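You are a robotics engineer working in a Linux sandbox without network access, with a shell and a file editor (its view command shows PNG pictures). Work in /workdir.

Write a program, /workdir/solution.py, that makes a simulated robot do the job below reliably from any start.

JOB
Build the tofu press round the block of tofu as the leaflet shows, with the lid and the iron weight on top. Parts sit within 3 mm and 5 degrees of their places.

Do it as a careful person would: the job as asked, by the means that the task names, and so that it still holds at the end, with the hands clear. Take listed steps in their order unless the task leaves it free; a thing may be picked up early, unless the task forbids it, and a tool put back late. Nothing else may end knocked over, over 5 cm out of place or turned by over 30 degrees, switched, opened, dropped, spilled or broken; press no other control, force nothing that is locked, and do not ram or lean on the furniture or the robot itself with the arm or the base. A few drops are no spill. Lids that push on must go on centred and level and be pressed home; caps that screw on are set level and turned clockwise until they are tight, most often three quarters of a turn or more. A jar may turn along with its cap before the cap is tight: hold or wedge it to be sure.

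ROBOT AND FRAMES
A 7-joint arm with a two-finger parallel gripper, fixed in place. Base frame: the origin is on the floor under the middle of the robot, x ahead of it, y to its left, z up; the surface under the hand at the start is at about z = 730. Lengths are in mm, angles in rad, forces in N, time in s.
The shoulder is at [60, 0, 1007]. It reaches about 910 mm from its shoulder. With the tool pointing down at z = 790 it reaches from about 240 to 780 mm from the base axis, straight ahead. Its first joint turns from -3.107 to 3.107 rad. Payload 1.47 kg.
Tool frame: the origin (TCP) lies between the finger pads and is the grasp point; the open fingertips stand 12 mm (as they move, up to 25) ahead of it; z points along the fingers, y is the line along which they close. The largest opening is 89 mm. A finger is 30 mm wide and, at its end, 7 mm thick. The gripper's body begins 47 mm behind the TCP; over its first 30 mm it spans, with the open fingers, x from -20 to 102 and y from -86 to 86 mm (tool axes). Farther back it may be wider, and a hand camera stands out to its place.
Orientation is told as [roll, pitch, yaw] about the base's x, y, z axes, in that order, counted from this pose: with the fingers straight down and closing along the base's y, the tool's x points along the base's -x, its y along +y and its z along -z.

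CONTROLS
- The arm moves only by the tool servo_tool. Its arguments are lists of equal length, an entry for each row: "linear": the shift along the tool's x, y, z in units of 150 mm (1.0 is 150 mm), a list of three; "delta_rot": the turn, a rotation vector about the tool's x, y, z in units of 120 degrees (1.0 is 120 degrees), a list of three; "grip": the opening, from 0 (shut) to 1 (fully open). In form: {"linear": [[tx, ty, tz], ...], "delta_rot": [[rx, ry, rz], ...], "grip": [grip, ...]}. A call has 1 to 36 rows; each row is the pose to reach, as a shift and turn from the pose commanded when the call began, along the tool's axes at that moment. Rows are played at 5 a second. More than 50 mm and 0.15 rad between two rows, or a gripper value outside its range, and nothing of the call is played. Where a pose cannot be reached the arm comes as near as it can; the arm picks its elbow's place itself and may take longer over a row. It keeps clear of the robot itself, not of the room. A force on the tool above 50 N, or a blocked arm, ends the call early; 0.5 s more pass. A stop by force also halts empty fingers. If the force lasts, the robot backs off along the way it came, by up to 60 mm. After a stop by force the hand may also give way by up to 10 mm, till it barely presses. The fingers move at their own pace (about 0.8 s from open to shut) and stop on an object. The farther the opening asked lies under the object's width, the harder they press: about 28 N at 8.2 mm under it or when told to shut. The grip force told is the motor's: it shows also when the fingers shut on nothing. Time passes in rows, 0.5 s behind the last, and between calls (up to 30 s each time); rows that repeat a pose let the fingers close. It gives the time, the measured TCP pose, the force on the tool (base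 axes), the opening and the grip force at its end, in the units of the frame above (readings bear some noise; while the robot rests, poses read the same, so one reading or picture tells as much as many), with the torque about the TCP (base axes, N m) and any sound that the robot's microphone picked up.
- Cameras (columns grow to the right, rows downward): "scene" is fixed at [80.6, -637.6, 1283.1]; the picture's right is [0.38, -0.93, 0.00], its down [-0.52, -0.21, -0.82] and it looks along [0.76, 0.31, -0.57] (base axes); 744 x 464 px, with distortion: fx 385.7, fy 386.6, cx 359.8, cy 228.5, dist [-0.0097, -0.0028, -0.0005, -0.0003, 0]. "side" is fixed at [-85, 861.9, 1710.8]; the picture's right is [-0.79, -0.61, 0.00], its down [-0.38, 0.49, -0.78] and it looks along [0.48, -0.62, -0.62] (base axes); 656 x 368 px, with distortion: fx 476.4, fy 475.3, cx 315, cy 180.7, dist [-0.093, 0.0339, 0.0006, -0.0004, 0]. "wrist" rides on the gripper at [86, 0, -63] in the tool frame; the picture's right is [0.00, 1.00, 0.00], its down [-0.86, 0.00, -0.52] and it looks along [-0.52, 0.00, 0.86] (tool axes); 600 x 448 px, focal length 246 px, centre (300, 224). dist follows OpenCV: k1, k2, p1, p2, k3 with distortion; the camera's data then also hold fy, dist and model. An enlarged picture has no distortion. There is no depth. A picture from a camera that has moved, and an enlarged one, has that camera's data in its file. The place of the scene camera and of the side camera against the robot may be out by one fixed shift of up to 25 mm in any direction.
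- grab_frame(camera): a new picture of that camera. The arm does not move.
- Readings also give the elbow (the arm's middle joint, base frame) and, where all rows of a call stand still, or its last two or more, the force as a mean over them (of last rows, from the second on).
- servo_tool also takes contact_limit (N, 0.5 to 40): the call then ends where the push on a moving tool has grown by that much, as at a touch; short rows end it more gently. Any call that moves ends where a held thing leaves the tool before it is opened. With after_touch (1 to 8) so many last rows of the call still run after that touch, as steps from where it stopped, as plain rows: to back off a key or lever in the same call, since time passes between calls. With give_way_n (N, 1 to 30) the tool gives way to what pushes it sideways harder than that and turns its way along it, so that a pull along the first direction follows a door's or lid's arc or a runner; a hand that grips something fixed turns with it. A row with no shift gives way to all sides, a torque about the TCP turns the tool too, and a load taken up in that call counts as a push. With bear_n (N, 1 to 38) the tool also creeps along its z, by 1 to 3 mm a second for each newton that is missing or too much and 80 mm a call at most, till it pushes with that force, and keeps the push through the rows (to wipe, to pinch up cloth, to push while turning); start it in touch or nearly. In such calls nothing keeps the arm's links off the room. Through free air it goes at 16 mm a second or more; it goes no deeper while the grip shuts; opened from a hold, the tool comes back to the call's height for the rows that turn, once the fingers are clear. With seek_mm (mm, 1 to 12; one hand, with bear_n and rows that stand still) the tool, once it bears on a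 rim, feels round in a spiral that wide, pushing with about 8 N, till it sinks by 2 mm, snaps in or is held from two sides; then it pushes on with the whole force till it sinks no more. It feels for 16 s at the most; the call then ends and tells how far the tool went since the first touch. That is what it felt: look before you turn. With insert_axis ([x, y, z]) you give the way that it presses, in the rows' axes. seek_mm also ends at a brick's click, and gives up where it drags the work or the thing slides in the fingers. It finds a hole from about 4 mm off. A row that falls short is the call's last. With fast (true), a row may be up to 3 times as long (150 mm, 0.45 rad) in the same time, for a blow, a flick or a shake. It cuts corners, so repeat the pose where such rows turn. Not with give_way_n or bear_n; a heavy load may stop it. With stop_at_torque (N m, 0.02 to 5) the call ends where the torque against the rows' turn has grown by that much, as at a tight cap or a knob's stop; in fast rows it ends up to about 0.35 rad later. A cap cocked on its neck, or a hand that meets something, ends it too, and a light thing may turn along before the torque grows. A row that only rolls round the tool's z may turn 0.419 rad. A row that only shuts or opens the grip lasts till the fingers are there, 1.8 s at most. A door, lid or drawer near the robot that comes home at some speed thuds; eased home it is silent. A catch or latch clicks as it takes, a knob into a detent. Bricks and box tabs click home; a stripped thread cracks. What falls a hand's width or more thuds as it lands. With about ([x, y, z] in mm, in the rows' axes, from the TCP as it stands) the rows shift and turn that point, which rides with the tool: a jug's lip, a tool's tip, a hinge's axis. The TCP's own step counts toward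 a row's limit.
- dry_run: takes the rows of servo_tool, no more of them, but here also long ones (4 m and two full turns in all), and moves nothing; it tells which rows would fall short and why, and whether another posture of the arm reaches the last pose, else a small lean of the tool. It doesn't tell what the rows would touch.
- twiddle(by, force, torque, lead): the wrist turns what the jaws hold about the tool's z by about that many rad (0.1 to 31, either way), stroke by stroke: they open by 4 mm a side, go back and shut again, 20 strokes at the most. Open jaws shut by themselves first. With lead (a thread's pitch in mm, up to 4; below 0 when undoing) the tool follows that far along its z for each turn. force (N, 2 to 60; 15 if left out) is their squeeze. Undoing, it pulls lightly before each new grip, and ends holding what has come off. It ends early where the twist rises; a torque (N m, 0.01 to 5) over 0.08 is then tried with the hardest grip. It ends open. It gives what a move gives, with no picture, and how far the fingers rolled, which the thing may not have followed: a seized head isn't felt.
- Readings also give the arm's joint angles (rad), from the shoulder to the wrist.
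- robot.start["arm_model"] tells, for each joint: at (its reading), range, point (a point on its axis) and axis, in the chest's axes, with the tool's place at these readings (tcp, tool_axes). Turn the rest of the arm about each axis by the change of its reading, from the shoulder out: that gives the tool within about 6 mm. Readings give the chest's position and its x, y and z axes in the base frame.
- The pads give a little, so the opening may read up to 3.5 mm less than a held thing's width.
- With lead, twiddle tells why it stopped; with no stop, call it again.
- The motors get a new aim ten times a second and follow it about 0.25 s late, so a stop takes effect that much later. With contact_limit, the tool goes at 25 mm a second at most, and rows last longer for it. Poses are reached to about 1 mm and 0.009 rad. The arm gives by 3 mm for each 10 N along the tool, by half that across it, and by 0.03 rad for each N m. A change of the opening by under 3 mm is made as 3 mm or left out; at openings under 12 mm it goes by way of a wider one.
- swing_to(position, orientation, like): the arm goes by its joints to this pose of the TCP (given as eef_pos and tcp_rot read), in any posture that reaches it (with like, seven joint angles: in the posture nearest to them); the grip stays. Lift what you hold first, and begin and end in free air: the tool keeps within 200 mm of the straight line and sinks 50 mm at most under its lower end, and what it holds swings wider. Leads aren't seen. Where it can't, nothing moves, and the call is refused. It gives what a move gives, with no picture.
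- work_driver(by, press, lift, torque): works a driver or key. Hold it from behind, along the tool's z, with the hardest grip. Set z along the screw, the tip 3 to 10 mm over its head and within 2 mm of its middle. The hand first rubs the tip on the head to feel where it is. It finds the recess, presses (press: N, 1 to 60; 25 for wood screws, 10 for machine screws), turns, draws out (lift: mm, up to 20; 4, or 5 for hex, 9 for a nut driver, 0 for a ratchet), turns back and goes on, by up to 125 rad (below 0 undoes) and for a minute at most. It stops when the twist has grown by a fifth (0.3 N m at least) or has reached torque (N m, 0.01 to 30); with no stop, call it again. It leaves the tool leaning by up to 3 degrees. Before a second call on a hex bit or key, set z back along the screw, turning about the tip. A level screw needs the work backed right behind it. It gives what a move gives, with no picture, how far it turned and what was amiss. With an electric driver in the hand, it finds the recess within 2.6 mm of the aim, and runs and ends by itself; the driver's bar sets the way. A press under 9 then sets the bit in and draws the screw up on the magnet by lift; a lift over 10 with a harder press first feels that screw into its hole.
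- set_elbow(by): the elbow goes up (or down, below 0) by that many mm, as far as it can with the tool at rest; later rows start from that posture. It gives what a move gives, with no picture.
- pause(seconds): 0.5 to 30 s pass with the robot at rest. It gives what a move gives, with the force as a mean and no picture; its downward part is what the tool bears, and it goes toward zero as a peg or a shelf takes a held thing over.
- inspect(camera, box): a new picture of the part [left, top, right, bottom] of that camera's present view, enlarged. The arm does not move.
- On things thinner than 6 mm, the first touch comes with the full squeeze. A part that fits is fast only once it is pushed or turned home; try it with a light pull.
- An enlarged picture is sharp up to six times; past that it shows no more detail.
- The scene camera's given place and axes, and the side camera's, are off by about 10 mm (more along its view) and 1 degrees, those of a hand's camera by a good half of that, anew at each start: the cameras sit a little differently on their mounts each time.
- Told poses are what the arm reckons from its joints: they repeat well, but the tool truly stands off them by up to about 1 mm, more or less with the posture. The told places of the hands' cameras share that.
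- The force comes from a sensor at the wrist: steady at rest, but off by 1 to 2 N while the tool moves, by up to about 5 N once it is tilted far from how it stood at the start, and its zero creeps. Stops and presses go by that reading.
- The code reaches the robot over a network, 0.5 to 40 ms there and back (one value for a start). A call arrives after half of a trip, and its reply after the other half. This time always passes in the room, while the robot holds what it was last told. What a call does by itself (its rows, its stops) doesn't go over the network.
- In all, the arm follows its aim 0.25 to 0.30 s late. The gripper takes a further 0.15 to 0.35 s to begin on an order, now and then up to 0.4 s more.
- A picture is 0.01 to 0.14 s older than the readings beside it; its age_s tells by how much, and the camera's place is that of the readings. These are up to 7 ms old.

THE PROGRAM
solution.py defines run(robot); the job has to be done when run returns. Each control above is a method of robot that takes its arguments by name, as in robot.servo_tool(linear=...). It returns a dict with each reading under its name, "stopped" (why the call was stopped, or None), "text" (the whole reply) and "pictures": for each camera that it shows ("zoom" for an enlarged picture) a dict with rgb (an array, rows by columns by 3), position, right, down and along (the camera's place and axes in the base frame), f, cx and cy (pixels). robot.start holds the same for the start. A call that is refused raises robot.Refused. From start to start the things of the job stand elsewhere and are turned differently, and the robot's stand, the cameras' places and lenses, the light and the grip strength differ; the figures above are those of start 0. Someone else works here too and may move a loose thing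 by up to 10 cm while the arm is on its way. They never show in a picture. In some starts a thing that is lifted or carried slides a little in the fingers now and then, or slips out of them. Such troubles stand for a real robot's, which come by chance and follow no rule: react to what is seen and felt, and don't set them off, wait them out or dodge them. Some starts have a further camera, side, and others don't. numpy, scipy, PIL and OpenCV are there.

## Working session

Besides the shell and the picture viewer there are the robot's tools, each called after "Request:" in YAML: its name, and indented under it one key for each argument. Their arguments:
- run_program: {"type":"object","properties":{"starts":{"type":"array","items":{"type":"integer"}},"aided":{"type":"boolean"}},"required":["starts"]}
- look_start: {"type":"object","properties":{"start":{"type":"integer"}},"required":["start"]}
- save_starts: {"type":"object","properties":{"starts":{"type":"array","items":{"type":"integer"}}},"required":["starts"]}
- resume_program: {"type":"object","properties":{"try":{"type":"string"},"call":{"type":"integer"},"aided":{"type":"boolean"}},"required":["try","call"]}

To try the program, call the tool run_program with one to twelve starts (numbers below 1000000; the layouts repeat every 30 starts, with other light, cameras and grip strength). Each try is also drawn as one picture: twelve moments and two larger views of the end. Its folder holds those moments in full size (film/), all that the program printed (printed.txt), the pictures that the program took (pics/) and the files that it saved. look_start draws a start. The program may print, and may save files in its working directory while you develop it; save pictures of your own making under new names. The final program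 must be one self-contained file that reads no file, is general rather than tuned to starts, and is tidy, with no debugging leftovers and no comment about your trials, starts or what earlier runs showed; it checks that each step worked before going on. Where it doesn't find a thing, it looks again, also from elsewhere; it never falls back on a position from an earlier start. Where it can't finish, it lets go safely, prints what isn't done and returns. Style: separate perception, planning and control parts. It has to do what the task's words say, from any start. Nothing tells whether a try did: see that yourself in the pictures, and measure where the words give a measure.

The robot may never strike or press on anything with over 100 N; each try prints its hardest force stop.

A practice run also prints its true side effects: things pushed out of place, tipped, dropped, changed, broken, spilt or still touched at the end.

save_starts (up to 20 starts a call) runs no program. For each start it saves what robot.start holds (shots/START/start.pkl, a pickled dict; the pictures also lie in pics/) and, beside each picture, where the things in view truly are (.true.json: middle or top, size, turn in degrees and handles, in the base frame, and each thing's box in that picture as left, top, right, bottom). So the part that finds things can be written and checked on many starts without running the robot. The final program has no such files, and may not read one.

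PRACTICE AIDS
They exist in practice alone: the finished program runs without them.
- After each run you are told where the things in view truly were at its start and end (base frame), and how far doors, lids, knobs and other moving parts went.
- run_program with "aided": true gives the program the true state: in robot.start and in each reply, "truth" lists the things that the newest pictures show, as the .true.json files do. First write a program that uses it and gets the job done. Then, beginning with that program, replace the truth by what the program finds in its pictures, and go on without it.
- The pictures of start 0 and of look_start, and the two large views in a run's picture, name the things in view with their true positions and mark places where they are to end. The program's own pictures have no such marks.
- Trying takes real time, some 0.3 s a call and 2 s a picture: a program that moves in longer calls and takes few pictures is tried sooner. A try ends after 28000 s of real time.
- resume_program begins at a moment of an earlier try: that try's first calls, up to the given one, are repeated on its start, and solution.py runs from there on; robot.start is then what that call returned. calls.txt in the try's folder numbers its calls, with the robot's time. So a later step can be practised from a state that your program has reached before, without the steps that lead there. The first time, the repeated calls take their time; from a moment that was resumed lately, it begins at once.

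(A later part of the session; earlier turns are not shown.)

Request:
run_program:
  starts: [0,18,3,5]
  aided: true

```text
start 0: the program ran to its end; ended at 207 s after 155 calls; force stops 0; side effects: none; picture: runs/026_start0/film.png
truly, at the start (base frame, mm): grooved stone slab middle [660.0, 30.0, 743.0], turned 66.0 degrees; firm tofu block middle [387.0, 31.0, 754.0], turned -17.0 degrees; long mould board middle [658.0, 294.0, 777.0], turned -121.0 degrees; short mould board middle [569.0, 347.0, 773.0], turned -121.0 degrees; long mould board middle [703.0, 268.0, 777.0], turned -121.0 degrees; short mould board middle [613.0, 320.0, 773.0], turned -121.0 degrees; pressing lid middle [682.0, -251.0, 765.0], turned -84.0 degrees; iron ring weight middle [601.0, -315.0, 745.0], turned 179.0 degrees; blue tofu plate middle [555.0, -190.0, 734.0], turned -90.0 degrees
truly, at the end (base frame, mm): grooved stone slab middle [603.0, 64.0, 743.0], turned 67.0 degrees; firm tofu block middle [476.0, -249.0, 759.0], turned 75.0 degrees; long mould board middle [658.0, 294.0, 777.0], turned -121.0 degrees; short mould board middle [569.0, 347.0, 773.0], turned -121.0 degrees; long mould board middle [703.0, 268.0, 777.0], turned -121.0 degrees; short mould board middle [613.0, 320.0, 773.0], turned -121.0 degrees; pressing lid middle [682.0, -251.0, 765.0], turned -84.0 degrees; iron ring weight middle [601.0, -315.0, 745.0], turned 179.0 degrees; blue tofu plate middle [555.0, -190.0, 734.0], turned -90.0 degrees
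Trying again: a move was stopped in row 2: the held thing left the tool; the commanded pose is now the measured one.
Trying again: there is no clear way.
Trying again: there is no clear way.
Trying again: there is no clear way.
Trying again: there is no clear way.
Trying again: there is no clear way.
Trying again: there is no clear way.
Trying again: there is no clear way.
Trying again: there is no clear way.
Trying again: there is no clear way.
Trying again: there is no clear way.
Trying again: there is no clear way.
Trying again: there is no clear way.
Trying again: there is no clear way.
Trying again: there is no clear way.
Trying again: there is no clear way.
Trying again: the tofu was not made out in the fingers.
Trying again: the tofu was not made out in the fingers.
Trying again: the tofu was not made out in the fingers.
Trying again: the tofu was not made out in the fingers.
Trying again: the tofu was not made out in the fingers.
Trying again: the tofu was not made out in the fingers.
Trying again: the tofu was not made out in the fingers.
Trying again: the tofu was not made out in the fingers.
Trying again: the tofu was not made out in the fingers.
Trying again: the tofu was not made out in the fingers.
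Trying again: the tofu was not made out in the fingers.
Trying again: the tofu was not made out in the fingers.
Trying again: the tofu was not made out in the fingers.
Trying again: the tofu was not made out in the fingers.
Trying again: the tofu was not made out in the fingers.
Trying again: the tofu was not made out in the fingers.
Trying again: the tofu was not made out in the fingers.
Trying again: the tofu was not made out in the fingers.
Trying again: the tofu was not made out in the fingers.
Trying again: the tofu was not made out in the fingers.
Trying again: the tofu was not made out in the fingers.
Trying again: the tofu was not made out in the fingers.
Trying again: the tofu was not made out in the fingers.
Trying again: the tofu was not made out in the fingers.
Trying again: the tofu was not made out in the fingers.
Trying again: the tofu was not made out in the fingers.
Trying again: the tofu was not made out in the fingers.
Trying again: the tofu was not made out in the fingers.
Trying again: the tofu was not made out in the fingers.
Not done, because too many tries failed. Not in place: tofu, long board, long board, short board, short board, lid, ring weight

start 18: the program ran to its end; ended at 114 s after 61 calls; force stops 0; side effects: none; picture: runs/026_start18/film.png
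truly, at the start (base frame, mm): grooved stone slab middle [636.0, 114.0, 743.0], turned -10.0 degrees; firm tofu block middle [853.0, -229.0, 754.0], turned -86.0 degrees; long mould board middle [542.0, 350.0, 777.0], turned -75.0 degrees; short mould board middle [442.0, 323.0, 773.0], turned -75.0 degrees; long mould board middle [593.0, 363.0, 777.0], turned -75.0 degrees; short mould board middle [492.0, 337.0, 773.0], turned -75.0 degrees; pressing lid middle [739.0, -100.0, 765.0], turned 123.0 degrees; iron ring weight middle [517.0, -317.0, 745.0], turned -93.0 degrees; blue tofu plate middle [555.0, -140.0, 734.0], turned -90.0 degrees
truly, at the end (base frame, mm): grooved stone slab middle [636.0, 114.0, 743.0], turned -10.0 degrees; firm tofu block middle [847.0, -229.0, 754.0], turned -74.0 degrees; long mould board middle [542.0, 350.0, 777.0], turned -75.0 degrees; short mould board middle [442.0, 323.0, 773.0], turned -75.0 degrees; long mould board middle [593.0, 363.0, 777.0], turned -75.0 degrees; short mould board middle [492.0, 337.0, 773.0], turned -75.0 degrees; pressing lid middle [739.0, -100.0, 765.0], turned 123.0 degrees; iron ring weight middle [517.0, -317.0, 745.0], turned -93.0 degrees; leaflet middle [935.0, 62.0, 863.0], turned -90.0 degrees; blue tofu plate middle [555.0, -140.0, 734.0], turned -90.0 degrees
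Not done, because row 1 steps farther than a row can; nothing moved. Not in place: tofu, long board, long board, short board, short board, lid, ring weight

start 3: the program ran to its end; ended at 421 s after 269 calls; force stops 0; side effects: none; picture: runs/026_start3/film.png
truly, at the start (base frame, mm): grooved stone slab middle [511.0, -15.0, 743.0], turned 173.0 degrees; firm tofu block middle [746.0, 31.0, 754.0], turned 111.0 degrees; long mould board middle [637.0, 244.0, 777.0], turned -115.0 degrees; short mould board middle [542.0, 287.0, 773.0], turned -115.0 degrees; long mould board middle [684.0, 222.0, 777.0], turned -115.0 degrees; short mould board middle [590.0, 266.0, 773.0], turned -115.0 degrees; pressing lid middle [841.0, -354.0, 765.0], turned -172.0 degrees; iron ring weight middle [664.0, -271.0, 745.0], turned 110.0 degrees; board holder middle [613.0, 255.0, 740.0], turned -115.0 degrees
truly, at the end (base frame, mm): grooved stone slab middle [511.0, -15.0, 743.0], turned 173.0 degrees; firm tofu block middle [511.0, -15.0, 780.0], turned 173.0 degrees; long mould board middle [517.0, 21.0, 787.0], turned 173.0 degrees; short mould board middle [573.0, -23.0, 791.0], turned -97.0 degrees; long mould board middle [507.0, -52.0, 787.0], turned 173.0 degrees; short mould board middle [450.0, -7.0, 791.0], turned -97.0 degrees; pressing lid middle [512.0, -15.0, 839.0], turned 173.0 degrees; iron ring weight middle [512.0, -16.0, 831.0], turned -142.0 degrees; blue tofu plate middle [555.0, -240.0, 734.0], turned -90.0 degrees; board holder middle [616.0, 254.0, 740.0], turned -115.0 degrees; leaflet middle [921.0, -52.0, 863.0], turned -88.0 degrees
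Done: the press is built, with the lid and the weight on top.

start 5: the program ran to its end; ended at 608 s after 381 calls; force stops 0; side effects: none; picture: runs/026_start5/film.png
truly, at the start (base frame, mm): grooved stone slab middle [397.0, -15.0, 743.0], turned 120.0 degrees; firm tofu block middle [839.0, -363.0, 754.0], turned 124.0 degrees; long mould board middle [678.0, 247.0, 777.0], turned -106.0 degrees; short mould board middle [578.0, 277.0, 773.0], turned -106.0 degrees; long mould board middle [728.0, 233.0, 777.0], turned -106.0 degrees; short mould board middle [628.0, 262.0, 773.0], turned -106.0 degrees; pressing lid middle [745.0, -133.0, 765.0], turned -139.0 degrees; iron ring weight middle [607.0, 1.0, 745.0], turned 65.0 degrees; board holder middle [653.0, 255.0, 740.0], turned -106.0 degrees
truly, at the end (base frame, mm): grooved stone slab middle [397.0, -15.0, 743.0], turned 120.0 degrees; firm tofu block middle [396.0, -17.0, 780.0], turned 119.0 degrees; long mould board middle [429.0, 3.0, 787.0], turned 120.0 degrees; short mould board middle [428.0, -69.0, 791.0], turned -151.0 degrees; long mould board middle [366.0, -33.0, 787.0], turned 119.0 degrees; short mould board middle [367.0, 40.0, 791.0], turned -151.0 degrees; pressing lid middle [397.0, -15.0, 839.0], turned -61.0 degrees; iron ring weight middle [397.0, -15.0, 831.0], turned 97.0 degrees; blue tofu plate middle [555.0, -240.0, 734.0], turned -90.0 degrees; board holder middle [653.0, 254.0, 740.0], turned -106.0 degrees
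Trying again: the tofu is not where it was.
Done: the press is built, with the lid and the weight on top.
```

```bash
cd /workdir; ./lg 026_start0 '^> take' 62 | cut -c1-200; echo; ./lg 026_start18 '^> take' 30
```

```text
> take tofu insert w56.0 grasp (0.00 0.00 -16.42 | 0.00 0.00 0.00)(0.00 0.00 0.00 | 0.00 0.00 0.00) spare 51 [386.30 31.92 777.45] yaw 163.06 tilt 0.28
   #37 r20  t73.3 pos [385.2  31.6 881.1] F [0.2 0.4 0. ] w 88.4 gf 0.1   err (-0.44 0.08 0.06 | 0.05 0.07 0.30)
  fit52 track tofu sc 0.95 n 72 [386.50 31.68 776.76] yaw 163.02 tilt 0.10 d (-0.27 0.17 -0.70 | 0.07 -0.37 -0.04) true [387.0, 31.0, 754.0] -17.0 top 778.0
   #40 r5  t76.1 pos [385.7  31.2 810.1] F [-0.1  0.2 -0.4] w 88.4 gf 0.1   err (-0.67 0.22 0.34 | -0.29 -0.19 0.14)
  fit53 track tofu sc 0.85 n 92 [386.69 31.72 776.66] yaw 163.11 tilt 0.48 d (-0.16 -0.10 -0.09 | 0.19 -0.34 0.09) true [387.0, 31.0, 754.0] -17.0 top 778.0
   #43 r13 cl3.0 t80.6 pos [386.4  30.9 760.4] F [ 0.1  0.  -0.3] w 88.4 gf 0.1   err (0.11 0.33 -0.07 | -0.04 0.26 0.11)
   #44 r2  t83.1 pos [386.8  30.9 760.9] F [ 0.6 -0.4 -0.3] w 47.6 gf 19.2   err (0.47 0.14 -0.56 | -0.21 -0.09 -0.32)
   #45 r10  t84.4 pos [385.6  30.7 780.4] F [ 0.  -0.2 -3.3] w 49.6 gf 3.3 stopped in row 2: the held thing left the tool  err (0.02 0.28 99.61 | -0.21 -0.32 -0.21)
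   #46 r9  t86.8 pos [385.1  30.9 881. ] F [ 0.3  0.3 -3.3] w 49.6 gf 2.6   err (-0.54 -0.05 -0.22 | -0.00 0.11 0.00)
   TRUTH firm tofu block [386.0, 30.0, 874.0] -17.0 tilt 0
  fit54 track_held tofu sc 0.78 n 89 [386.23 30.96 867.97] yaw 163.07 tilt 0.10 d (-1.08 -0.29 -0.00 | -0.32 0.61 -0.21) true [386.0, 30.0, 874.0] -17.0 top 898.0
> insert tofu
   #49 r16  t91.8 pos [659.2  29.9 858.3] F [-0.4 -0.1 -3.3] w 49.6 gf 3.2   err (0.15 -0.13 -0.24 | 0.09 0.31 0.08)
   TRUTH firm tofu block [660.0, 31.0, 851.0] 66.0 tilt 0
  fit55 track_press press sc 0.92 n 99 [659.34 30.69 755.64] yaw 66.00 tilt 0.02 d (0.00 0.06 -0.17 | -0.01 0.02 -0.02) true [660.0, 30.0, 743.0] 66.0 top 756.0
   #52 r8 cl3.0 t95.2 pos [659.5  30.  833.1] F [ 0.  -0.1 -3. ] w 49.6 gf 3.1   err (0.36 0.16 -0.21 | 0.09 0.22 0.12)
   TRUTH firm tofu block [660.0, 30.0, 826.0] 66.0 tilt 0
  fit56 track_held tofu sc 0.92 n 89 [659.20 30.47 820.49] yaw -113.97 tilt 0.43 d (-0.15 -0.16 0.03 | -0.03 0.11 -0.07) true [660.0, 30.0, 826.0] 66.0 top 850.0
  fit57 track_press press sc 0.90 n 86 [659.47 30.61 755.35] yaw 66.06 tilt 0.03 d (-0.02 -0.15 -0.29 | -0.01 0.00 0.06) true [660.0, 30.0, 743.0] 66.0 top 756.0
   #56 r9 cl3.0 t98.9 pos [659.4  29.3 799.7] F [-0.2  0.  -3.3] w 49.6 gf 3.7   err (-0.18 0.26 -0.13 | 0.09 0.05 0.04)
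   TRUTH grooved stone slab [603.0, 64.0, 743.0] 67.0 tilt 0
   TRUTH firm tofu block [660.0, 30.0, 792.0] 66.0 tilt 0
  fit58 track_held tofu sc 0.92 n 89 [659.39 30.02 787.16] yaw -113.99 tilt 0.09 d (-0.02 -0.18 -0.01 | -0.05 0.00 -0.09) true [660.0, 30.0, 792.0] 66.0 top 817.0
  fit59 track_press press sc 0.20 n 44 [662.35 29.03 755.20] yaw 66.17 tilt 0.01 d (-0.27 -3.27 -0.15 | 0.01 -0.02 0.11) 
   #60 r7  t102.2 pos [658.4  29.7 879.5] F [-0.3  0.2 -3.2] w 49.6 gf 3.6   err (-0.15 -0.88 0.26 | 0.07 0.04 0.03)
   TRUTH firm tofu block [659.0, 30.0, 872.0] 66.0 tilt 0
  fit60 track_held tofu sc 0.92 n 89 [658.39 30.40 866.98] yaw -113.95 tilt 0.08 d (0.01 -0.15 0.02 | -0.03 -0.02 -0.06) true [659.0, 30.0, 872.0] 66.0 top 897.0
   #63 r3  t104.7 pos [658.6  30.2 857. ] F [ 0.   0.  -3.4] w 49.6 gf 3.2   err (0.37 -0.87 0.52 | 0.09 0.03 0.03)
  fit61 track_press press sc 0.17 n 98 [661.79 29.77 755.65] yaw 65.14 tilt 0.00 d (0.18 -2.46 0.30 | 0.02 -0.02 -0.92) 
> take_stock tofu
> views_round tofu
   #66 r8  t108.1 pos [658.7  30.3 950.1] F [ 0.   0.3 -3.5] w 49.6 gf 2.6   err (0.38 -0.62 -0.65 | 0.06 0.02 -0.10)
   #67 r25  t113.7 pos [ 661.1   18.6 1032.5] F [-0.1  0.  -3.5] w 49.6 gf 3.2   err (-0.50 0.85 0.31 | 0.07 0.00 -0.24)
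   TRUTH firm tofu block [662.0, 18.0, 1025.0] -77.0 tilt 0
   #70 r15  t118.5 pos [ 671.1   31.  1033.2] F [-0.1  0.  -3.3] w 49.6 gf 2.7   err (-0.34 -0.37 -0.39 | -0.12 0.07 0.11)
   TRUTH firm tofu block [672.0, 31.0, 1026.0] 3.0 tilt 1
   #73 r15  t123.4 pos [ 660.4   41.7 1033.3] F [-0.1 -0.1 -3.4] w 49.6 gf 3.5   err (-0.45 -0.44 -0.47 | -0.12 -0.01 -0.22)
   TRUTH firm tofu block [661.0, 42.0, 1026.0] 83.0 tilt 1
  fit62 track_press press sc 0.10 n 773 [661.99 30.50 756.16] yaw 65.67 tilt 0.01 d (0.92 -2.35 0.81 | 0.03 -0.03 -0.39) 
  fit63 track long board sc 0.77 n 160 [702.99 268.19 814.44] yaw -120.80 tilt 0.63 d (-0.70 0.25 -0.10 | -0.63 0.05 -0.10) 
  fit64 track long board sc 0.77 n 160 [703.00 268.05 814.63] yaw -120.81 tilt 0.01 d (-0.59 0.33 0.09 | -0.01 -0.00 -0.11) 
> find_missing tofu
> survey tofu
   #76 r3  t126.6 pos [ 660.7   41.6 1099.1] F [ 0.2 -0.3 -3.5] w 49.6 gf 3.3   err (-0.40 -0.01 0.67 | -0.15 -0.01 0.01)
   #77 r28  t132.8 pos [ 599.6  -30.  1039.9] F [-0.2  0.4 -3.6] w 49.6 gf 3.1   err (-0.57 0.12 0.16 | -0.05 0.11 -0.19)
   TRUTH firm tofu block [600.0, -31.0, 1033.0] -75.0 tilt 1
   #80 r13  t137.2 pos [ 599.6 -330.4 1039.5] F [ 0.1 -0.1 -3.3] w 49.6 gf 2.7   err (-0.19 0.24 0.54 | 0.06 0.11 -0.18)
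   TRUTH firm tofu block [600.0, -331.0, 1033.0] -75.0 tilt 1
   #83 r27  t144.5 pos [ 600.  -260.1 1041.1] F [-0.5 -0.2 -3.1] w 49.6 gf 2.7   err (-0.22 0.22 -1.03 | -0.18 -0.13 -0.02)
   #84 r4  t145.8 pos [ 599.9 -250.4 1040.8] F [-0.1  0.  -3.7] w 49.6 gf 2.9   err (0.09 0.03 -0.71 | -0.06 0.01 -0.10)
   TRUTH firm tofu block [600.0, -250.0, 1033.0] 105.0 tilt 1
   #87 r12  t150.1 pos [ 600.3   29.8 1040.2] F [-0.1  0.1 -3.1] w 49.6 gf 3.3   err (0.20 0.49 -0.07 | -0.06 -0.11 0.01)
   TRUTH firm tofu block [600.0, 30.0, 1033.0] 105.0 tilt 0
   #90 r12  t154.3 pos [ 600.1  329.7 1040.6] F [ 0.1  0.  -3.5] w 49.6 gf 2.9   err (0.16 0.29 -0.48 | 0.06 0.01 0.01)
   TRUTH firm tofu block [600.0, 330.0, 1033.0] 105.0 tilt 0
   #93 r27  t161.6 pos [ 599.9  259.8 1041.1] F [-0.1  0.  -3.2] w 49.6 gf 3.3   err (-0.58 -0.54 -0.96 | -0.17 -0.26 -0.09)
   #94 r4  t162.9 pos [ 600.5  248.7 1040.6] F [-0.1  0.2 -3.5] w 49.6 gf 3.0   err (0.94 -0.26 -0.47 | 0.05 -0.18 0.34)
   TRUTH firm tofu block [601.0, 248.0, 1033.0] -75.0 tilt 0
> survey tofu
   #97 r2  t166.9 pos [ 599.7  248.9 1099.4] F [-0.2  0.  -3.8] w 49.6 gf 2.9   err (0.54 0.44 0.23 | 0.05 -0.18 0.22)
   #98 r13  t170.1 pos [ 480.6  -30.8 1041.9] F [-0.3  0.  -3.3] w 49.6 gf 2.9   err (0.10 -0.41 -1.79 | 0.34 -0.09 -0.10)
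   TRUTH firm tofu block [480.0, -31.0, 1034.0] -105.0 tilt 1

> take tofu drag w67.9 grasp (19.20 6.83 -5.99 | -25.93 9.83 -2.27)(0.00 0.00 0.00 | 0.00 0.00 0.00) spare 19 [851.28 -228.78 777.06] yaw 93.92 tilt 0.45
   #37 r27  t78.1 pos [ 776.4 -174.8  880.3] F [0.2 0.6 0.2] w 88.8 gf 0.0   err (0.28 0.46 0.13 | -0.16 -0.03 -0.04)
   #38 r3  t79.2 pos [ 789.4 -192.   877.5] F [0.2 0.5 0.3] w 88.8 gf 0.0   err (0.28 0.03 -0.91 | -0.13 0.23 0.01)
  fit52 track tofu sc 0.98 n 88 [852.87 -228.65 776.32] yaw 94.20 tilt 0.14 d (0.03 -1.59 -0.75 | 0.12 -0.45 0.27) true [853.0, -229.0, 754.0] -86.0 top 778.0
   #41 r5  t82.0 pos [ 821.9 -201.9  813.7] F [0.3 0.4 0.3] w 88.8 gf 0.1   err (-0.83 1.05 0.24 | -0.15 0.02 -0.24)
  fit53 track tofu sc 0.95 n 88 [853.05 -228.62 776.29] yaw 94.21 tilt 0.26 d (0.01 -0.18 -0.03 | -0.09 -0.08 0.01) true [853.0, -229.0, 754.0] -86.0 top 778.0
   #44 r13 cl3.0 t86.4 pos [ 845.1 -209.9  770.3] F [0.2 0.4 0.1] w 88.8 gf 0.1   err (0.28 0.05 -0.01 | -0.04 -0.19 0.06)
   #45 r2  t87.7 pos [ 845.  -209.8  772.3] F [-0.2  0.7  2.8] w 61.5 gf 1.9   err (0.42 -0.76 -1.83 | -0.03 -0.25 0.09)
> drag tofu
   #46 r19 cl8.0 t88.7 pos [ 834.1 -213.3  773.5] F [2.4 0.5 1.9] w 61.5 gf 1.9 stopped in row 3: the held thing left the tool  err (37.12 -101.20 55.50 | -5.09 16.17 32.19)
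   #47 r2  t90.2 pos [ 834.1 -213.3  773.6] F [ 0.2  0.7 -0.1] w 88.8 gf 0.0   err (0.01 -0.04 -0.09 | 0.00 0.00 0.00)
   #48 r9 cl8.0 t92.5 pos [ 820.4 -210.   799.6] F [ 0.   0.5 -0.1] w 88.8 gf 0.0   err (-0.14 0.04 0.34 | 0.00 0.00 0.00)
   #49 r4  t93.9 pos [ 820.4 -209.6  844.7] F [0.2 0.3 0. ] w 88.8 gf 0.0   err (-0.48 -0.06 0.12 | -0.16 -0.03 -0.05)
> take tofu drag w64.4 grasp (1.67 3.26 -7.84 | -14.65 29.83 -3.93)(0.00 0.00 0.00 | 0.00 0.00 12.00) spare 17 [843.27 -231.55 777.59] yaw 97.83 tilt 0.65
   #50 r6  t100.2 pos [ 792.9 -184.1  869.9] F [ 0.3  0.1 -0.1] w 88.8 gf 0.0   err (0.54 0.40 -0.19 | -0.14 -0.00 0.08)
   TRUTH firm tofu block [844.0, -231.0, 754.0] -83.0 tilt 0
  fit54 track tofu sc 0.98 n 88 [843.86 -230.62 776.19] yaw 97.34 tilt 0.15 d (0.84 -0.69 -1.42 | 0.76 0.11 -0.49) true [844.0, -231.0, 754.0] -83.0 top 778.0
   #53 r5  t103.1 pos [ 821.6 -209.8  809.5] F [0.4 0.4 0.2] w 88.8 gf 0.0   err (-0.38 0.26 0.41 | 0.22 -0.01 -0.13)
  fit55 track tofu sc 0.98 n 78 [843.75 -230.85 776.19] yaw 97.28 tilt 0.23 d (-0.22 0.14 0.00 | -0.08 0.13 -0.06) true [844.0, -231.0, 754.0] -83.0 top 778.0
   #56 r12 cl3.0 t107.3 pos [ 840.2 -230.7  768.4] F [0.6 0.5 0.1] w 88.8 gf 0.0   err (0.52 0.44 0.03 | 0.18 -0.27 -0.14)
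   #57 r2  t108.8 pos [ 841.2 -229.6  772.1] F [-0.9  1.7  4.4] w 59.2 gf 3.5   err (1.41 -1.89 -3.13 | -0.09 0.20 0.40)
> drag tofu
> give_up tofu
   #58 r10  t110.2 pos [ 840.7 -230.4  813.4] F [0.5 0.2 0.3] w 55.5 gf 0.1 stopped in row 4: the held thing left the tool  err (-37.50 21.07 65.44 | 0.11 -0.06 -0.40)
   #60 r9  t113.8 pos [ 840.3 -230.7  913.6] F [0.3 0.5 0.1] w 58.5 gf 0.1   err (0.29 0.41 -0.20 | 0.09 0.07 0.03)
real 103.9352056980133
```

```bash
cd /workdir && ls && wc -l parts/*.py && cat mk.sh && cat lg && ls runs | tail -8
```

```text
dev
lg
mk.sh
mont.py
parts
parts_old
pics
runs
shots
solution.py
st.py
st2.py
start0
  118 parts/10_geometry.py
  211 parts/20_models.py
  187 parts/30_fit.py
  128 parts/40_find.py
  304 parts/45_scene.py
   80 parts/50_kin.py
  118 parts/55_grips.py
  208 parts/60_plan.py
  127 parts/70_arm.py
  338 parts/80_job.py
 1819 total
#!/bin/bash
# mk.sh [final]
cd /workdir
python3 - "$@" <<'P'
import glob,sys
s='\n\n\n'.join(open(f).read().strip('\n') for f in sorted(glob.glob('parts/*.py')))+'\n'
if 'final' not in sys.argv: s+=open('dev/hook.py').read()
for a in sys.argv[1:]:
    if a!='final': s+=open(a).read()
compile(s,'solution.py','exec');open('solution.py','w').write(s)
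P
#!/bin/bash
# lg run [from-pattern] [n]
sed -n "/${2:-^> take}/,\$p" /workdir/runs/$1/log.txt | sed 's/stopped in row \([0-9]*\): the force on the tool changed.*got/TOUCH\1/; s/{.contact_limit.: \([0-9.]*\)}/cl\1/; s/ servo rows / r/; s/; the commanded pose is now the measured one//' | head -n ${3:-1000} | cut -c1-210
022_start6
023_start0
024_start11
025_start11
026_start0
026_start18
026_start3
026_start5
```

```bash
cd /workdir && cat parts/10_geometry.py parts/20_models.py parts/30_fit.py
```

```text
"""Builds the tofu press as its leaflet shows.

Order: tofu on the slab's mark, long boards into the grooves, short boards
across them, lid on the tofu, ring weight over the lid's peg.

Sections: geometry, part models, perception, planning, control, the job.
Lengths are in mm and angles in rad. A pose is a 4 x 4 matrix.
"""
import functools
import itertools

import cv2
import numpy as np
from scipy import ndimage, optimize
from scipy.spatial.transform import Rotation

# =============================================================================
# Geometry
# =============================================================================

X, Y, Z = np.eye(3)
TOOL_DOWN = np.diag([-1.0, 1.0, -1.0])
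TABLE_Z = 730.0
deg = np.radians


def rotation(vector):
    return cv2.Rodrigues(np.asarray(vector, float))[0]


def rotvec(matrix):
    return Rotation.from_matrix(matrix[:3, :3]).as_rotvec()


def rigid(matrix=np.eye(3), place=(0, 0, 0)):
    pose = np.eye(4)
    pose[:3, :3] = matrix
    pose[:3, 3] = place
    return pose


def shift(x=0.0, y=0.0, z=0.0):
    return rigid(place=(x, y, z))


def turn(axis, angle):
    return rigid(rotation(axis * angle))


def raised(pose, height):
    return shift(z=height) @ pose


def backed(tool, distance):
    return tool @ shift(z=-distance)


def about(point, motion):
    """The motion, made about a point instead of the origin."""
    return shift(*point) @ motion @ shift(*-np.asarray(point, float))


def level(x, y, z, yaw):
    return rigid(rotation(Z * yaw), (x, y, z))


def twist(step):
    return rigid(rotation(step[3:]), step[:3])


def untwist(pose):
    return np.r_[pose[:3, 3], rotvec(pose)]


def inverse(pose):
    return rigid(pose[:3, :3].T, -pose[:3, :3].T @ pose[:3, 3])


def carry(pose, points):
    return np.asarray(points, float) @ pose[:3, :3].T + pose[:3, 3]


def unit(vectors):
    vectors = np.asarray(vectors, float)
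    return vectors / np.maximum(np.linalg.norm(vectors, axis=-1, keepdims=True), 1e-9)


def dots(a, b):
    return np.sum(a * b, axis=-1)


def wrap(angle):
    return (angle + np.pi) % (2 * np.pi) - np.pi


def yaw_of(pose):
    return np.arctan2(pose[1, 0], pose[0, 0])


def tilt_of(pose):
    return np.arccos(np.clip(pose[2, 2], -1, 1))


def gap(a, b):
    """Distance and angle between two poses."""
    step = untwist(inverse(a) @ b)
    return np.linalg.norm(step[:3]), np.linalg.norm(step[3:])


def box_distances(points, pose, half):
    """How far each point lies outside a box; below zero inside it."""
    beyond = np.abs((points - pose[:3, 3]) @ pose[:3, :3]) - half
    return np.linalg.norm(np.maximum(beyond, 0), axis=-1) + np.minimum(beyond.max(-1), 0)


def depth_inside(points, boxes):
    return -min(box_distances(points, *box).min() for box in boxes)


# =============================================================================
# Part models: the edges that a camera can see, and the solids that hide them
# =============================================================================

FULL_OPENING = 88.8
THICKNESS = 9.0
GROOVE_Y, GROOVE_DEPTH = 36.5, 8.0
SLOT_X, SLOT_WIDTH, SLOT_DEPTH = 62.5, 9.8, 35.0
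SLAB_HEIGHT, TOFU_HEIGHT, LID_THICKNESS, RING_HEIGHT = 26.0, 48.0, 12.0, 30.0
PEG_RADIUS, PEG_HEIGHT, RING_RADIUS = 9.0, 58.0, 28.0
RACK_FLOOR = 8.0
NONE = np.zeros(3)
LEAFLET_UP = np.array([0, np.sin(deg(28)), np.cos(deg(28))])


class Shape:
    """A rigid part. Its origin is the middle of its top face, x is its long way.

    Each edge sample has a place, a tangent, the normals of the two faces that
    meet there, the direction of its brighter side, a rounding radius, a weight
    for when it is an outline and for when both faces show, and a tone: whether
    the part is brighter (1) or darker (-1) than what lies behind it.
    """

    def __init__(self, name, length, width, height, tone=0):
        self.name = name
        self.size = np.array([length, width, height], float)
        self.tone = tone
        self.samples = np.zeros((0, 19))
        self.solids = []

    def add(self, points, tangents, first, second, radius, bright, outline, crease):
        count = len(points)
        columns = [np.broadcast_to(c, (count, 3)) for c in (points, tangents, first, second, bright)]
        columns += [np.full((count, 1), c) for c in (radius, outline, crease, self.tone)]
        self.samples = np.vstack([self.samples, np.hstack(columns)])

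    def line(self, a, b, first, second, radius=0.0, bright=NONE, outline=1.0, crease=0.0, spacing=4.0):
        a, b = np.array(a, float), np.array(b, float)
        count = max(2, round(np.linalg.norm(b - a) / spacing))
        points = a + np.outer((np.arange(count) + 0.5) / count, b - a)
        self.add(points, unit(b - a), first, second, radius, bright, outline, crease)

    def mark(self, a, b, bright, weight=1.0, spacing=4.0):
        self.line(a, b, Z, Z, bright=bright, crease=weight, spacing=spacing)

    def rim(self, radius, z, face, outward=1, bright=0, outline=1.0, crease=0.0, spacing=3.0):
        angles = np.linspace(0, 2 * np.pi, round(2 * np.pi * radius / spacing), endpoint=False)
        radial = np.c_[np.cos(angles), np.sin(angles), 0 * angles]
        self.add(radial * radius + Z * z, np.cross(Z, radial), face, radial * outward,
                 0.0, radial * bright, outline, crease)

    def barrel(self, radius, low, high, weight=1.0):
        for sx, sy in itertools.product((-1, 1), repeat=2):
            self.line(Z * low, Z * high, X * sx, Y * sy, radius, outline=weight)

    def solid(self, low, high):
        low, high = np.array(low, float), np.array(high, float)
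        self.solids.append((shift(*(low + high) / 2), (high - low) / 2))

    def block(self, radius, crease=0.0, foot=1.0):
        """The twelve edges and the solid of the part's bounding box."""
        half, middle = self.size / 2, -Z * self.size[2] / 2
        axes = np.eye(3)
        for i, j, k in ((0, 1, 2), (1, 0, 2), (2, 0, 1)):
            for sj, sk in itertools.product((-1, 1), repeat=2):
                centre = middle + axes[j] * sj * (half[j] - radius) + axes[k] * sk * (half[k] - radius)
                run = axes[i] * (half[i] - radius - 1)
                at_foot = k == 2 and sk < 0
                self.line(centre - run, centre + run, axes[j] * sj, axes[k] * sk, radius,
                          outline=foot if at_foot else 1.0, crease=crease)
        self.solid(middle - half, middle + half)
        return self

    def boxes(self, pose, grow=0.0):
        return [(pose @ place, half + grow) for place, half in self.solids]

    def corners(self, pose):
        signs = np.array(list(itertools.product((-1, 1), repeat=3)))
        return np.vstack([carry(place, signs * half) for place, half in self.boxes(pose)])

    def lying(self, roll=0.0, height=0.0):
        """The pose of the part rolled about its long way, its middle over the origin and its lowest corner at a height."""
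        pose = turn(X, roll) @ shift(z=self.size[2] / 2)
        return raised(pose, height - self.corners(pose)[:, 2].min())


def make_slab():
    slab = Shape("slab", 210, 140, SLAB_HEIGHT).block(radius=2.0, foot=0.3)
    slab.samples[:, 16] *= 0.3
    for s in (-1, 1):
        for inner in (-1, 1):
            slab.mark((-50, s * 26 + 0.9 * inner, 0), (50, s * 26 + 0.9 * inner, 0), -Y * inner)
            slab.mark((s * 53 + 0.9 * inner, -23, 0), (s * 53 + 0.9 * inner, 23, 0), -X * inner, spacing=2.5)
            wall = s * GROOVE_Y + inner * 4.8
            slab.mark((-83, wall, -1.2), (83, wall, -1.2), Y * inner, 0.5)
        for y in (-GROOVE_Y, GROOVE_Y):
            slab.mark((s * 85.3, y - 3.5, -1.2), (s * 85.3, y + 3.5, -1.2), X * s, 0.5, spacing=2.0)
    return slab


def make_board(name, length, height, slot_x, slots_up):
    board = Shape(name, length, THICKNESS, height, tone=1)
    board.slot_x, board.slots_up = slot_x, slots_up
    end, face, bevel = length / 2, THICKNESS / 2, 2.0
    near, far = slot_x - SLOT_WIDTH / 2, slot_x + SLOT_WIDTH / 2
    out, mouth, back = (Z, 0.0, -height) if slots_up else (-Z, -height, 0.0)
    floor, throat = mouth - SLOT_DEPTH * out[2], mouth - bevel * out[2]

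    def across(x, z, first, second, crease):
        board.line((x, 1 - face, z), (x, face - 1, z), first, second, crease=crease, spacing=1.0)

    for s in (-1, 1):
        y = s * face
        for a, b in ((-end, -far - bevel), (bevel - near, near - bevel), (far + bevel, end)):
            board.line((a + 1, y, mouth), (b - 1, y, mouth), out, Y * s, crease=0.6 * slots_up)
        for e in (-1, 1):
            board.line((e * (near + 1), y, floor), (e * (far - 1), y, floor), out, Y * s, crease=0.3)
        board.line((1 - end, y, back), (end - 1, y, back), -out, Y * s, crease=0.6 * (not slots_up))
        across(s * end, 0, Z, X * s, 0.6)
        across(s * end, -height, -Z, X * s, 0.0)
        for e in (-1, 1):
            board.line((e * end, y, -1), (e * end, y, 1 - height), X * e, Y * s, crease=0.3)
        for x, side in ((s * near, s), (s * far, -s)):
            slope = unit(X * side + out)
            across(x - side * bevel, mouth, out, slope, 0.4)
            across(x, throat, slope, X * side, 0.6)
            for e in (-1, 1):
                board.line((x, e * face, throat), (x, e * face, floor + 2 * out[2]), X * side, Y * e, crease=0.3)
    for a, b in ((-end, -far), (-near, near), (far, end)):
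        board.solid((a, -face, min(throat, back)), (b, face, max(throat, back)))
        board.solid((a + bevel * (a > -end), -face, -height), (b - bevel * (b < end), face, 0))
    board.solid((-end, -face, min(floor, back)), (end, face, max(floor, back)))
    return board


def make_tofu(width=56.0):
    return Shape("tofu", 110, width, TOFU_HEIGHT, tone=1).block(radius=3.0, foot=0.7)


def make_lid():
    lid = Shape("lid", 113, 61, LID_THICKNESS, tone=1).block(radius=1.5, crease=0.0, foot=0.5)
    lid.tone = 0
    lid.barrel(PEG_RADIUS, 3, PEG_HEIGHT - 4, 0.5)
    lid.rim(PEG_RADIUS, PEG_HEIGHT - 2.5, Z, outline=0.5, crease=0.3, spacing=2.0)
    lid.rim(PEG_RADIUS - 2.5, PEG_HEIGHT, Z, outline=0.5, crease=0.3, spacing=2.0)
    lid.solid((-PEG_RADIUS + 1, -PEG_RADIUS + 1, 0), (PEG_RADIUS - 1, PEG_RADIUS - 1, PEG_HEIGHT - 2.5))
    return lid


def make_ring():
    ring = Shape("ring weight", 2 * RING_RADIUS, 2 * RING_RADIUS, RING_HEIGHT, tone=-1)
    ring.rim(RING_RADIUS, -1.0, Z, crease=0.3)
    ring.rim(RING_RADIUS, 1.0 - RING_HEIGHT, -Z, outline=0.4)
    ring.barrel(RING_RADIUS, 2 - RING_HEIGHT, -2, 0.6)
    ring.rim(12.0, 0.0, Z, outward=-1, bright=1, outline=0.3, crease=0.3)
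    ring.solid((-20, -20, -RING_HEIGHT), (20, 20, 0))
    return ring


def make_leaflet():
    """A sheet that leans back; its origin is the middle of its lower edge."""
    leaflet = Shape("leaflet", 420, 193, 0, tone=1)
    leaflet.line((-208, 0, 2), (208, 0, 2), Z, Z, bright=Y, crease=1.0, spacing=8.0)
    for s in (-1, 1):
        foot = np.array([s * 210, 0, 2])
        leaflet.line(foot, foot + 200 * LEAFLET_UP, Z, Z, bright=-X * s, crease=1.0, spacing=8.0)
    return leaflet


def joined(name, size, members):
    """One shape out of several (shape, pose) pairs."""
    whole = Shape(name, *size)
    for shape, pose in members:
        samples = shape.samples.copy()
        samples[:, :15] = (samples[:, :15].reshape(-1, 5, 3) @ pose[:3, :3].T).reshape(-1, 15)
        samples[:, :3] += pose[:3, 3]
        whole.samples = np.vstack([whole.samples, samples])
        whole.solids += shape.boxes(pose)
    return whole


SLAB = make_slab()
TOFU = make_tofu()
LONG = make_board("long board", 170, 78, SLOT_X, slots_up=True)
SHORT = make_board("short board", 122, 70, GROOVE_Y, slots_up=False)
LID = make_lid()
RING = make_ring()
RACK = Shape("rack", 180, 200, 20, tone=1).block(radius=0.5, foot=0.5)
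RACK_PLACES = [(board, shift(0, y, RACK_FLOOR + board.size[2] - RACK.size[2]))
               for board, y in ((LONG, 78), (LONG, 26), (SHORT, -26), (SHORT, -78))]
LEAFLET = make_leaflet()
BOARDS = (LONG, SHORT)


def fingertip(opening):
    """How far the fingertips stand ahead of the TCP: they swing on 55 mm links."""
    return np.sqrt(55.0 ** 2 - (35.5 - (FULL_OPENING - opening) / 2) ** 2) - 30.0


def finger_boxes(tool, opening, grow=0.0):
    """The fingers as boxes, which grow everywhere but at the pads."""
    tip, boxes = fingertip(opening), []
    for s in (-1, 1):
        for near, far, inner, outer in ((0, 14, 0, 7), (14, 42, 0, 14), (42, 90, 4, 34)):
            centre = (0, s * (opening + inner + outer + grow) / 2, tip - (near + far) / 2)
            half = (15 + grow, (outer - inner + grow) / 2, (far - near) / 2 + grow)
            boxes.append((tool @ shift(*centre), np.array(half)))
    return boxes


# =============================================================================
# Perception: fitting part models to the edges in hand camera pictures
# =============================================================================

NOMINAL_MOUNT = rigid(rotation(Z * deg(90)) @ rotation(X * deg(-31.13)), (86.2, 0.0, -62.5))
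FIXED = 1e-5


class View:
    """A picture of the hand camera with the tool pose that it was taken from."""

    def __init__(self, picture, opening):
        axes = np.array([picture[k] for k in ("right", "down", "along")]).T
        told = rigid(Rotation.from_matrix(axes).as_matrix(), picture["position"])
        self.tool = told @ inverse(NOMINAL_MOUNT)
        self.opening = opening
        self.f = picture["f"]
        self.centre = np.array([picture["cx"], picture["cy"]]) - 0.5
        self.rgb = np.asarray(picture["rgb"])
        self.size = np.array(self.rgb.shape[1::-1])
        self.blurs = {}

    def blurred(self, sigma):
        if sigma not in self.blurs:
            self.blurs[sigma] = cv2.GaussianBlur(self.rgb.astype(np.float32), (0, 0), sigma)
        return self.blurs[sigma]

    def project(self, mount, points):
        """Pixels and depths of points of the base frame."""
        local = carry(inverse(self.tool @ mount), points)
        depth = np.maximum(local[..., 2], 1e-3)
        return local[..., :2] / depth[..., None] * self.f + self.centre, depth

    def inside(self, pixels, margin=2):
        return np.all((pixels >= margin) & (pixels <= self.size - 1 - margin), axis=-1)

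    def colours(self, pixels, sigma):
        grid = np.clip(pixels, -10, 5000).astype(np.float32)
        return cv2.remap(self.blurred(sigma), grid[..., 0], grid[..., 1], cv2.INTER_LINEAR,
                         borderMode=cv2.BORDER_REPLICATE)


def hidden(points, eye, boxes):
    """Which points lie behind one of the boxes, as seen from the eye."""
    result = np.zeros(len(points), bool)
    for pose, half in boxes:
        local = (points - pose[:3, 3]) @ pose[:3, :3]
        ray = (eye - pose[:3, 3]) @ pose[:3, :3] - local
        ray[np.abs(ray) < 1e-9] = 1e-9
        a, b = (-half - local) / ray, (half - local) / ray
        enter, leave = np.minimum(a, b).max(1), np.maximum(a, b).min(1)
        result |= (enter < leave) & (leave > 0) & (enter < 1)
    return result


class Edges:
    """The samples of a shape that show in a view, and the picture's edges near each."""

    STEPS = 14
    CHOICES = 3

    def __init__(self, view, mount, shape, pose, blockers):
        self.view = view
        eye = (view.tool @ mount)[:3, 3]
        point, tangent, first, second, bright = (shape.samples[:, i:i + 3] for i in range(0, 15, 3))
        radius, as_outline, as_crease, tone = shape.samples[:, 15:].T
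        sight = unit(carry(inverse(pose), eye) - point)
        shows_first, shows_second = dots(first, sight) > 0.07, dots(second, sight) > 0.07
        outline = shows_first != shows_second
        weight = outline * as_outline + (shows_first & shows_second) * as_crease
        across = unit(np.cross(tangent, sight))
        across *= np.where(dots(across, first + second) < 0, -1, 1)[:, None]
        point = point + across * radius[:, None]
        bright = bright - across * (tone * (outline & ~bright.any(1)))[:, None]

        world = carry(pose, point)
        pixels, depth = view.project(mount, world)
        keep = (weight > 0) & (depth > 20) & view.inside(pixels, 4) & (np.abs(dots(tangent, sight)) < 0.97)
        boxes = shape.boxes(pose, -1.3) + finger_boxes(view.tool, view.opening, 2.0) + list(blockers)
        keep[keep] = ~hidden(world[keep], eye, boxes)

        self.points, self.weight, self.pixels = point[keep], weight[keep], pixels[keep]
        self.scale = depth[keep] / view.f
        along = unit(view.project(mount, carry(pose, (point + 0.1 * tangent)[keep]))[0] - self.pixels)
        self.along, self.normal = along, along[:, ::-1] * (1, -1)
        lit = view.project(mount, carry(pose, (point + 0.1 * bright)[keep]))[0] - self.pixels
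        self.polarity = np.sign(dots(lit, self.normal)) * bright[keep].any(1)

    def __len__(self):
        return len(self.points)

    def search(self, reach):
        """Finds the strongest picture edges within reach (mm) across each sample."""
        span = np.maximum(reach / self.scale, 4.0)
        pace = span / self.STEPS
        sigma = min((0.8, 1.3, 2.0, 3.0), key=lambda s: abs(s - np.median(pace)))
        ticks = np.arange(-self.STEPS - 1, self.STEPS + 2)
        line = self.pixels[:, None] + self.normal[:, None] * (pace[:, None] * ticks)[..., None]
        side = self.along[:, None] * 2.0 * sigma
        profile = sum(self.view.colours(line + side * k, sigma) for k in (-1, 0, 1)) / 3
        slope = np.gradient(profile, axis=1) * (2.5 * np.hypot(sigma, 0.7) / pace)[:, None, None]
        contrast = np.linalg.norm(slope, axis=2) / (np.linalg.norm(profile, axis=2).mean(1, keepdims=True) + 25)
        wrong_way = slope[..., 0] * self.polarity[:, None] < 0
        contrast = np.where(wrong_way, 0.15 * contrast, contrast)
        before, here, after = contrast[:, :-2], contrast[:, 1:-1], contrast[:, 2:]
        peak = (here > before) & (here >= after) & self.view.inside(line[:, 1:-1])
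        nudge = 0.5 * (before - after) / np.minimum(before - 2 * here + after, -1e-9)
        best = np.argsort(-here * peak, axis=1)[:, :self.CHOICES]
        strength = np.take_along_axis(here * peak, best, 1)
        self.offsets = np.take_along_axis(ticks[1:-1] + np.clip(nudge, -1, 1), best, 1) * pace[:, None]
        self.trust = strength ** 2 / (strength ** 2 + 0.06 ** 2) * np.sqrt(strength / (strength[:, :1] + 1e-9))

    def misses(self, mount, pose, tolerance):
        """For each sample, the distance (mm) to its likeliest edge and how well that fits."""
        moved = dots(self.view.project(mount, carry(pose, self.points))[0] - self.pixels, self.normal)
        miss = (self.offsets - moved[:, None]) * self.scale[:, None]
        spread = np.maximum(tolerance, 0.8 * self.scale)[:, None]
        support = self.trust / (1 + (miss / spread) ** 2) ** 2
        best = np.argmax(support, axis=1)[:, None]
        return np.take_along_axis(miss, best, 1)[:, 0], np.take_along_axis(support, best, 1)[:, 0]

    def jacobian(self, mount, pose):
        """How the samples move across their edges (mm) with the part's and the mount's twist."""
        relative = inverse(self.view.tool @ mount) @ pose
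        local = carry(relative, self.points)
        push = np.c_[self.normal, -dots(self.normal, local[:, :2]) / local[:, 2]]
        own = push @ relative[:3, :3]
        return np.c_[own, np.cross(self.points, own), -push, -np.cross(local, push)]


class Fit:
    """A fitted pose. Its score is the share of the visible edges that were found."""

    def __init__(self, pose, mount, score, seen):
        self.pose, self.mount, self.score, self.seen = pose, mount, score, seen


def fit_shape(shape, guess, views, mount, freedom, blockers=(), reaches=(6, 3, 1.5, 1.5),
              mount_freedom=(FIXED,) * 6, anchor=None):
    """Refines a pose, and the camera mount if that is free, until model and pictures agree.

    Freedoms are the standard deviations of the twists about the anchor (or the guess).
    """
    stiffness = 1 / np.r_[freedom, mount_freedom] ** 2
    anchor = guess if anchor is None else anchor
    pose, first_mount, found = guess, mount, []
    for reach in reaches:
        found = [e for e in (Edges(v, mount, shape, pose, blockers) for v in views) if len(e) >= 6]
        if not found:
            return Fit(guess, first_mount, 0.0, 0.0)
        for edges in found:
            edges.search(reach)
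        for tolerance in (0.7 * reach, 0.45 * reach, 0.3 * reach):
            strain = np.r_[untwist(inverse(anchor) @ pose), untwist(inverse(first_mount) @ mount)]
            normal, pull = np.diag(stiffness), -stiffness * strain
            for edges in found:
                miss, support = edges.misses(mount, pose, tolerance)
                noise = 0.2 ** 2 + (0.4 * edges.scale) ** 2 + (0.15 * tolerance) ** 2
                jacobian = edges.jacobian(mount, pose)
                weighted = jacobian.T * (0.25 * edges.weight * support / noise)
                normal += weighted @ jacobian
                pull += weighted @ miss
            step = np.linalg.solve(normal, pull)
            pose, mount = pose @ twist(step[:6]), mount @ twist(step[6:])
    seen = sum(e.weight.sum() for e in found)
    score = sum(e.weight @ e.misses(mount, pose, 1.2)[1] for e in found) / seen
    return Fit(pose, mount, score, seen)



def hand_eye(views, sightings, guess):
    """The mount and the slab's level pose that explain where the slab seemed to be in each view.

    Returns them with the remaining error in mm.
    """
    marks = np.array([(x, y, 0) for x in (-80, 80) for y in (-40, 40)])
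    seen = [view.project(NOMINAL_MOUNT, carry(pose, marks))[0] for view, pose in zip(views, sightings)]
    spread = np.array([6, 6, 6, 0.008, 0.008, 0.008, 20, 20, 0.5, 0.1])

    def errors(x):
        mount, points = NOMINAL_MOUNT @ twist(x[:6]), carry(guess @ level(*x[6:]), marks)
        shown = [view.project(mount, points) for view in views]
        return np.ravel([(p - q) * depth[:, None] / v.f for (p, depth), q, v in zip(shown, seen, views)])

    x = optimize.least_squares(lambda x: np.r_[errors(x) / 0.4, x / spread], np.zeros(10), x_scale="jac").x
    return NOMINAL_MOUNT @ twist(x[:6]), guess @ level(*x[6:]), errors(x).std()
```

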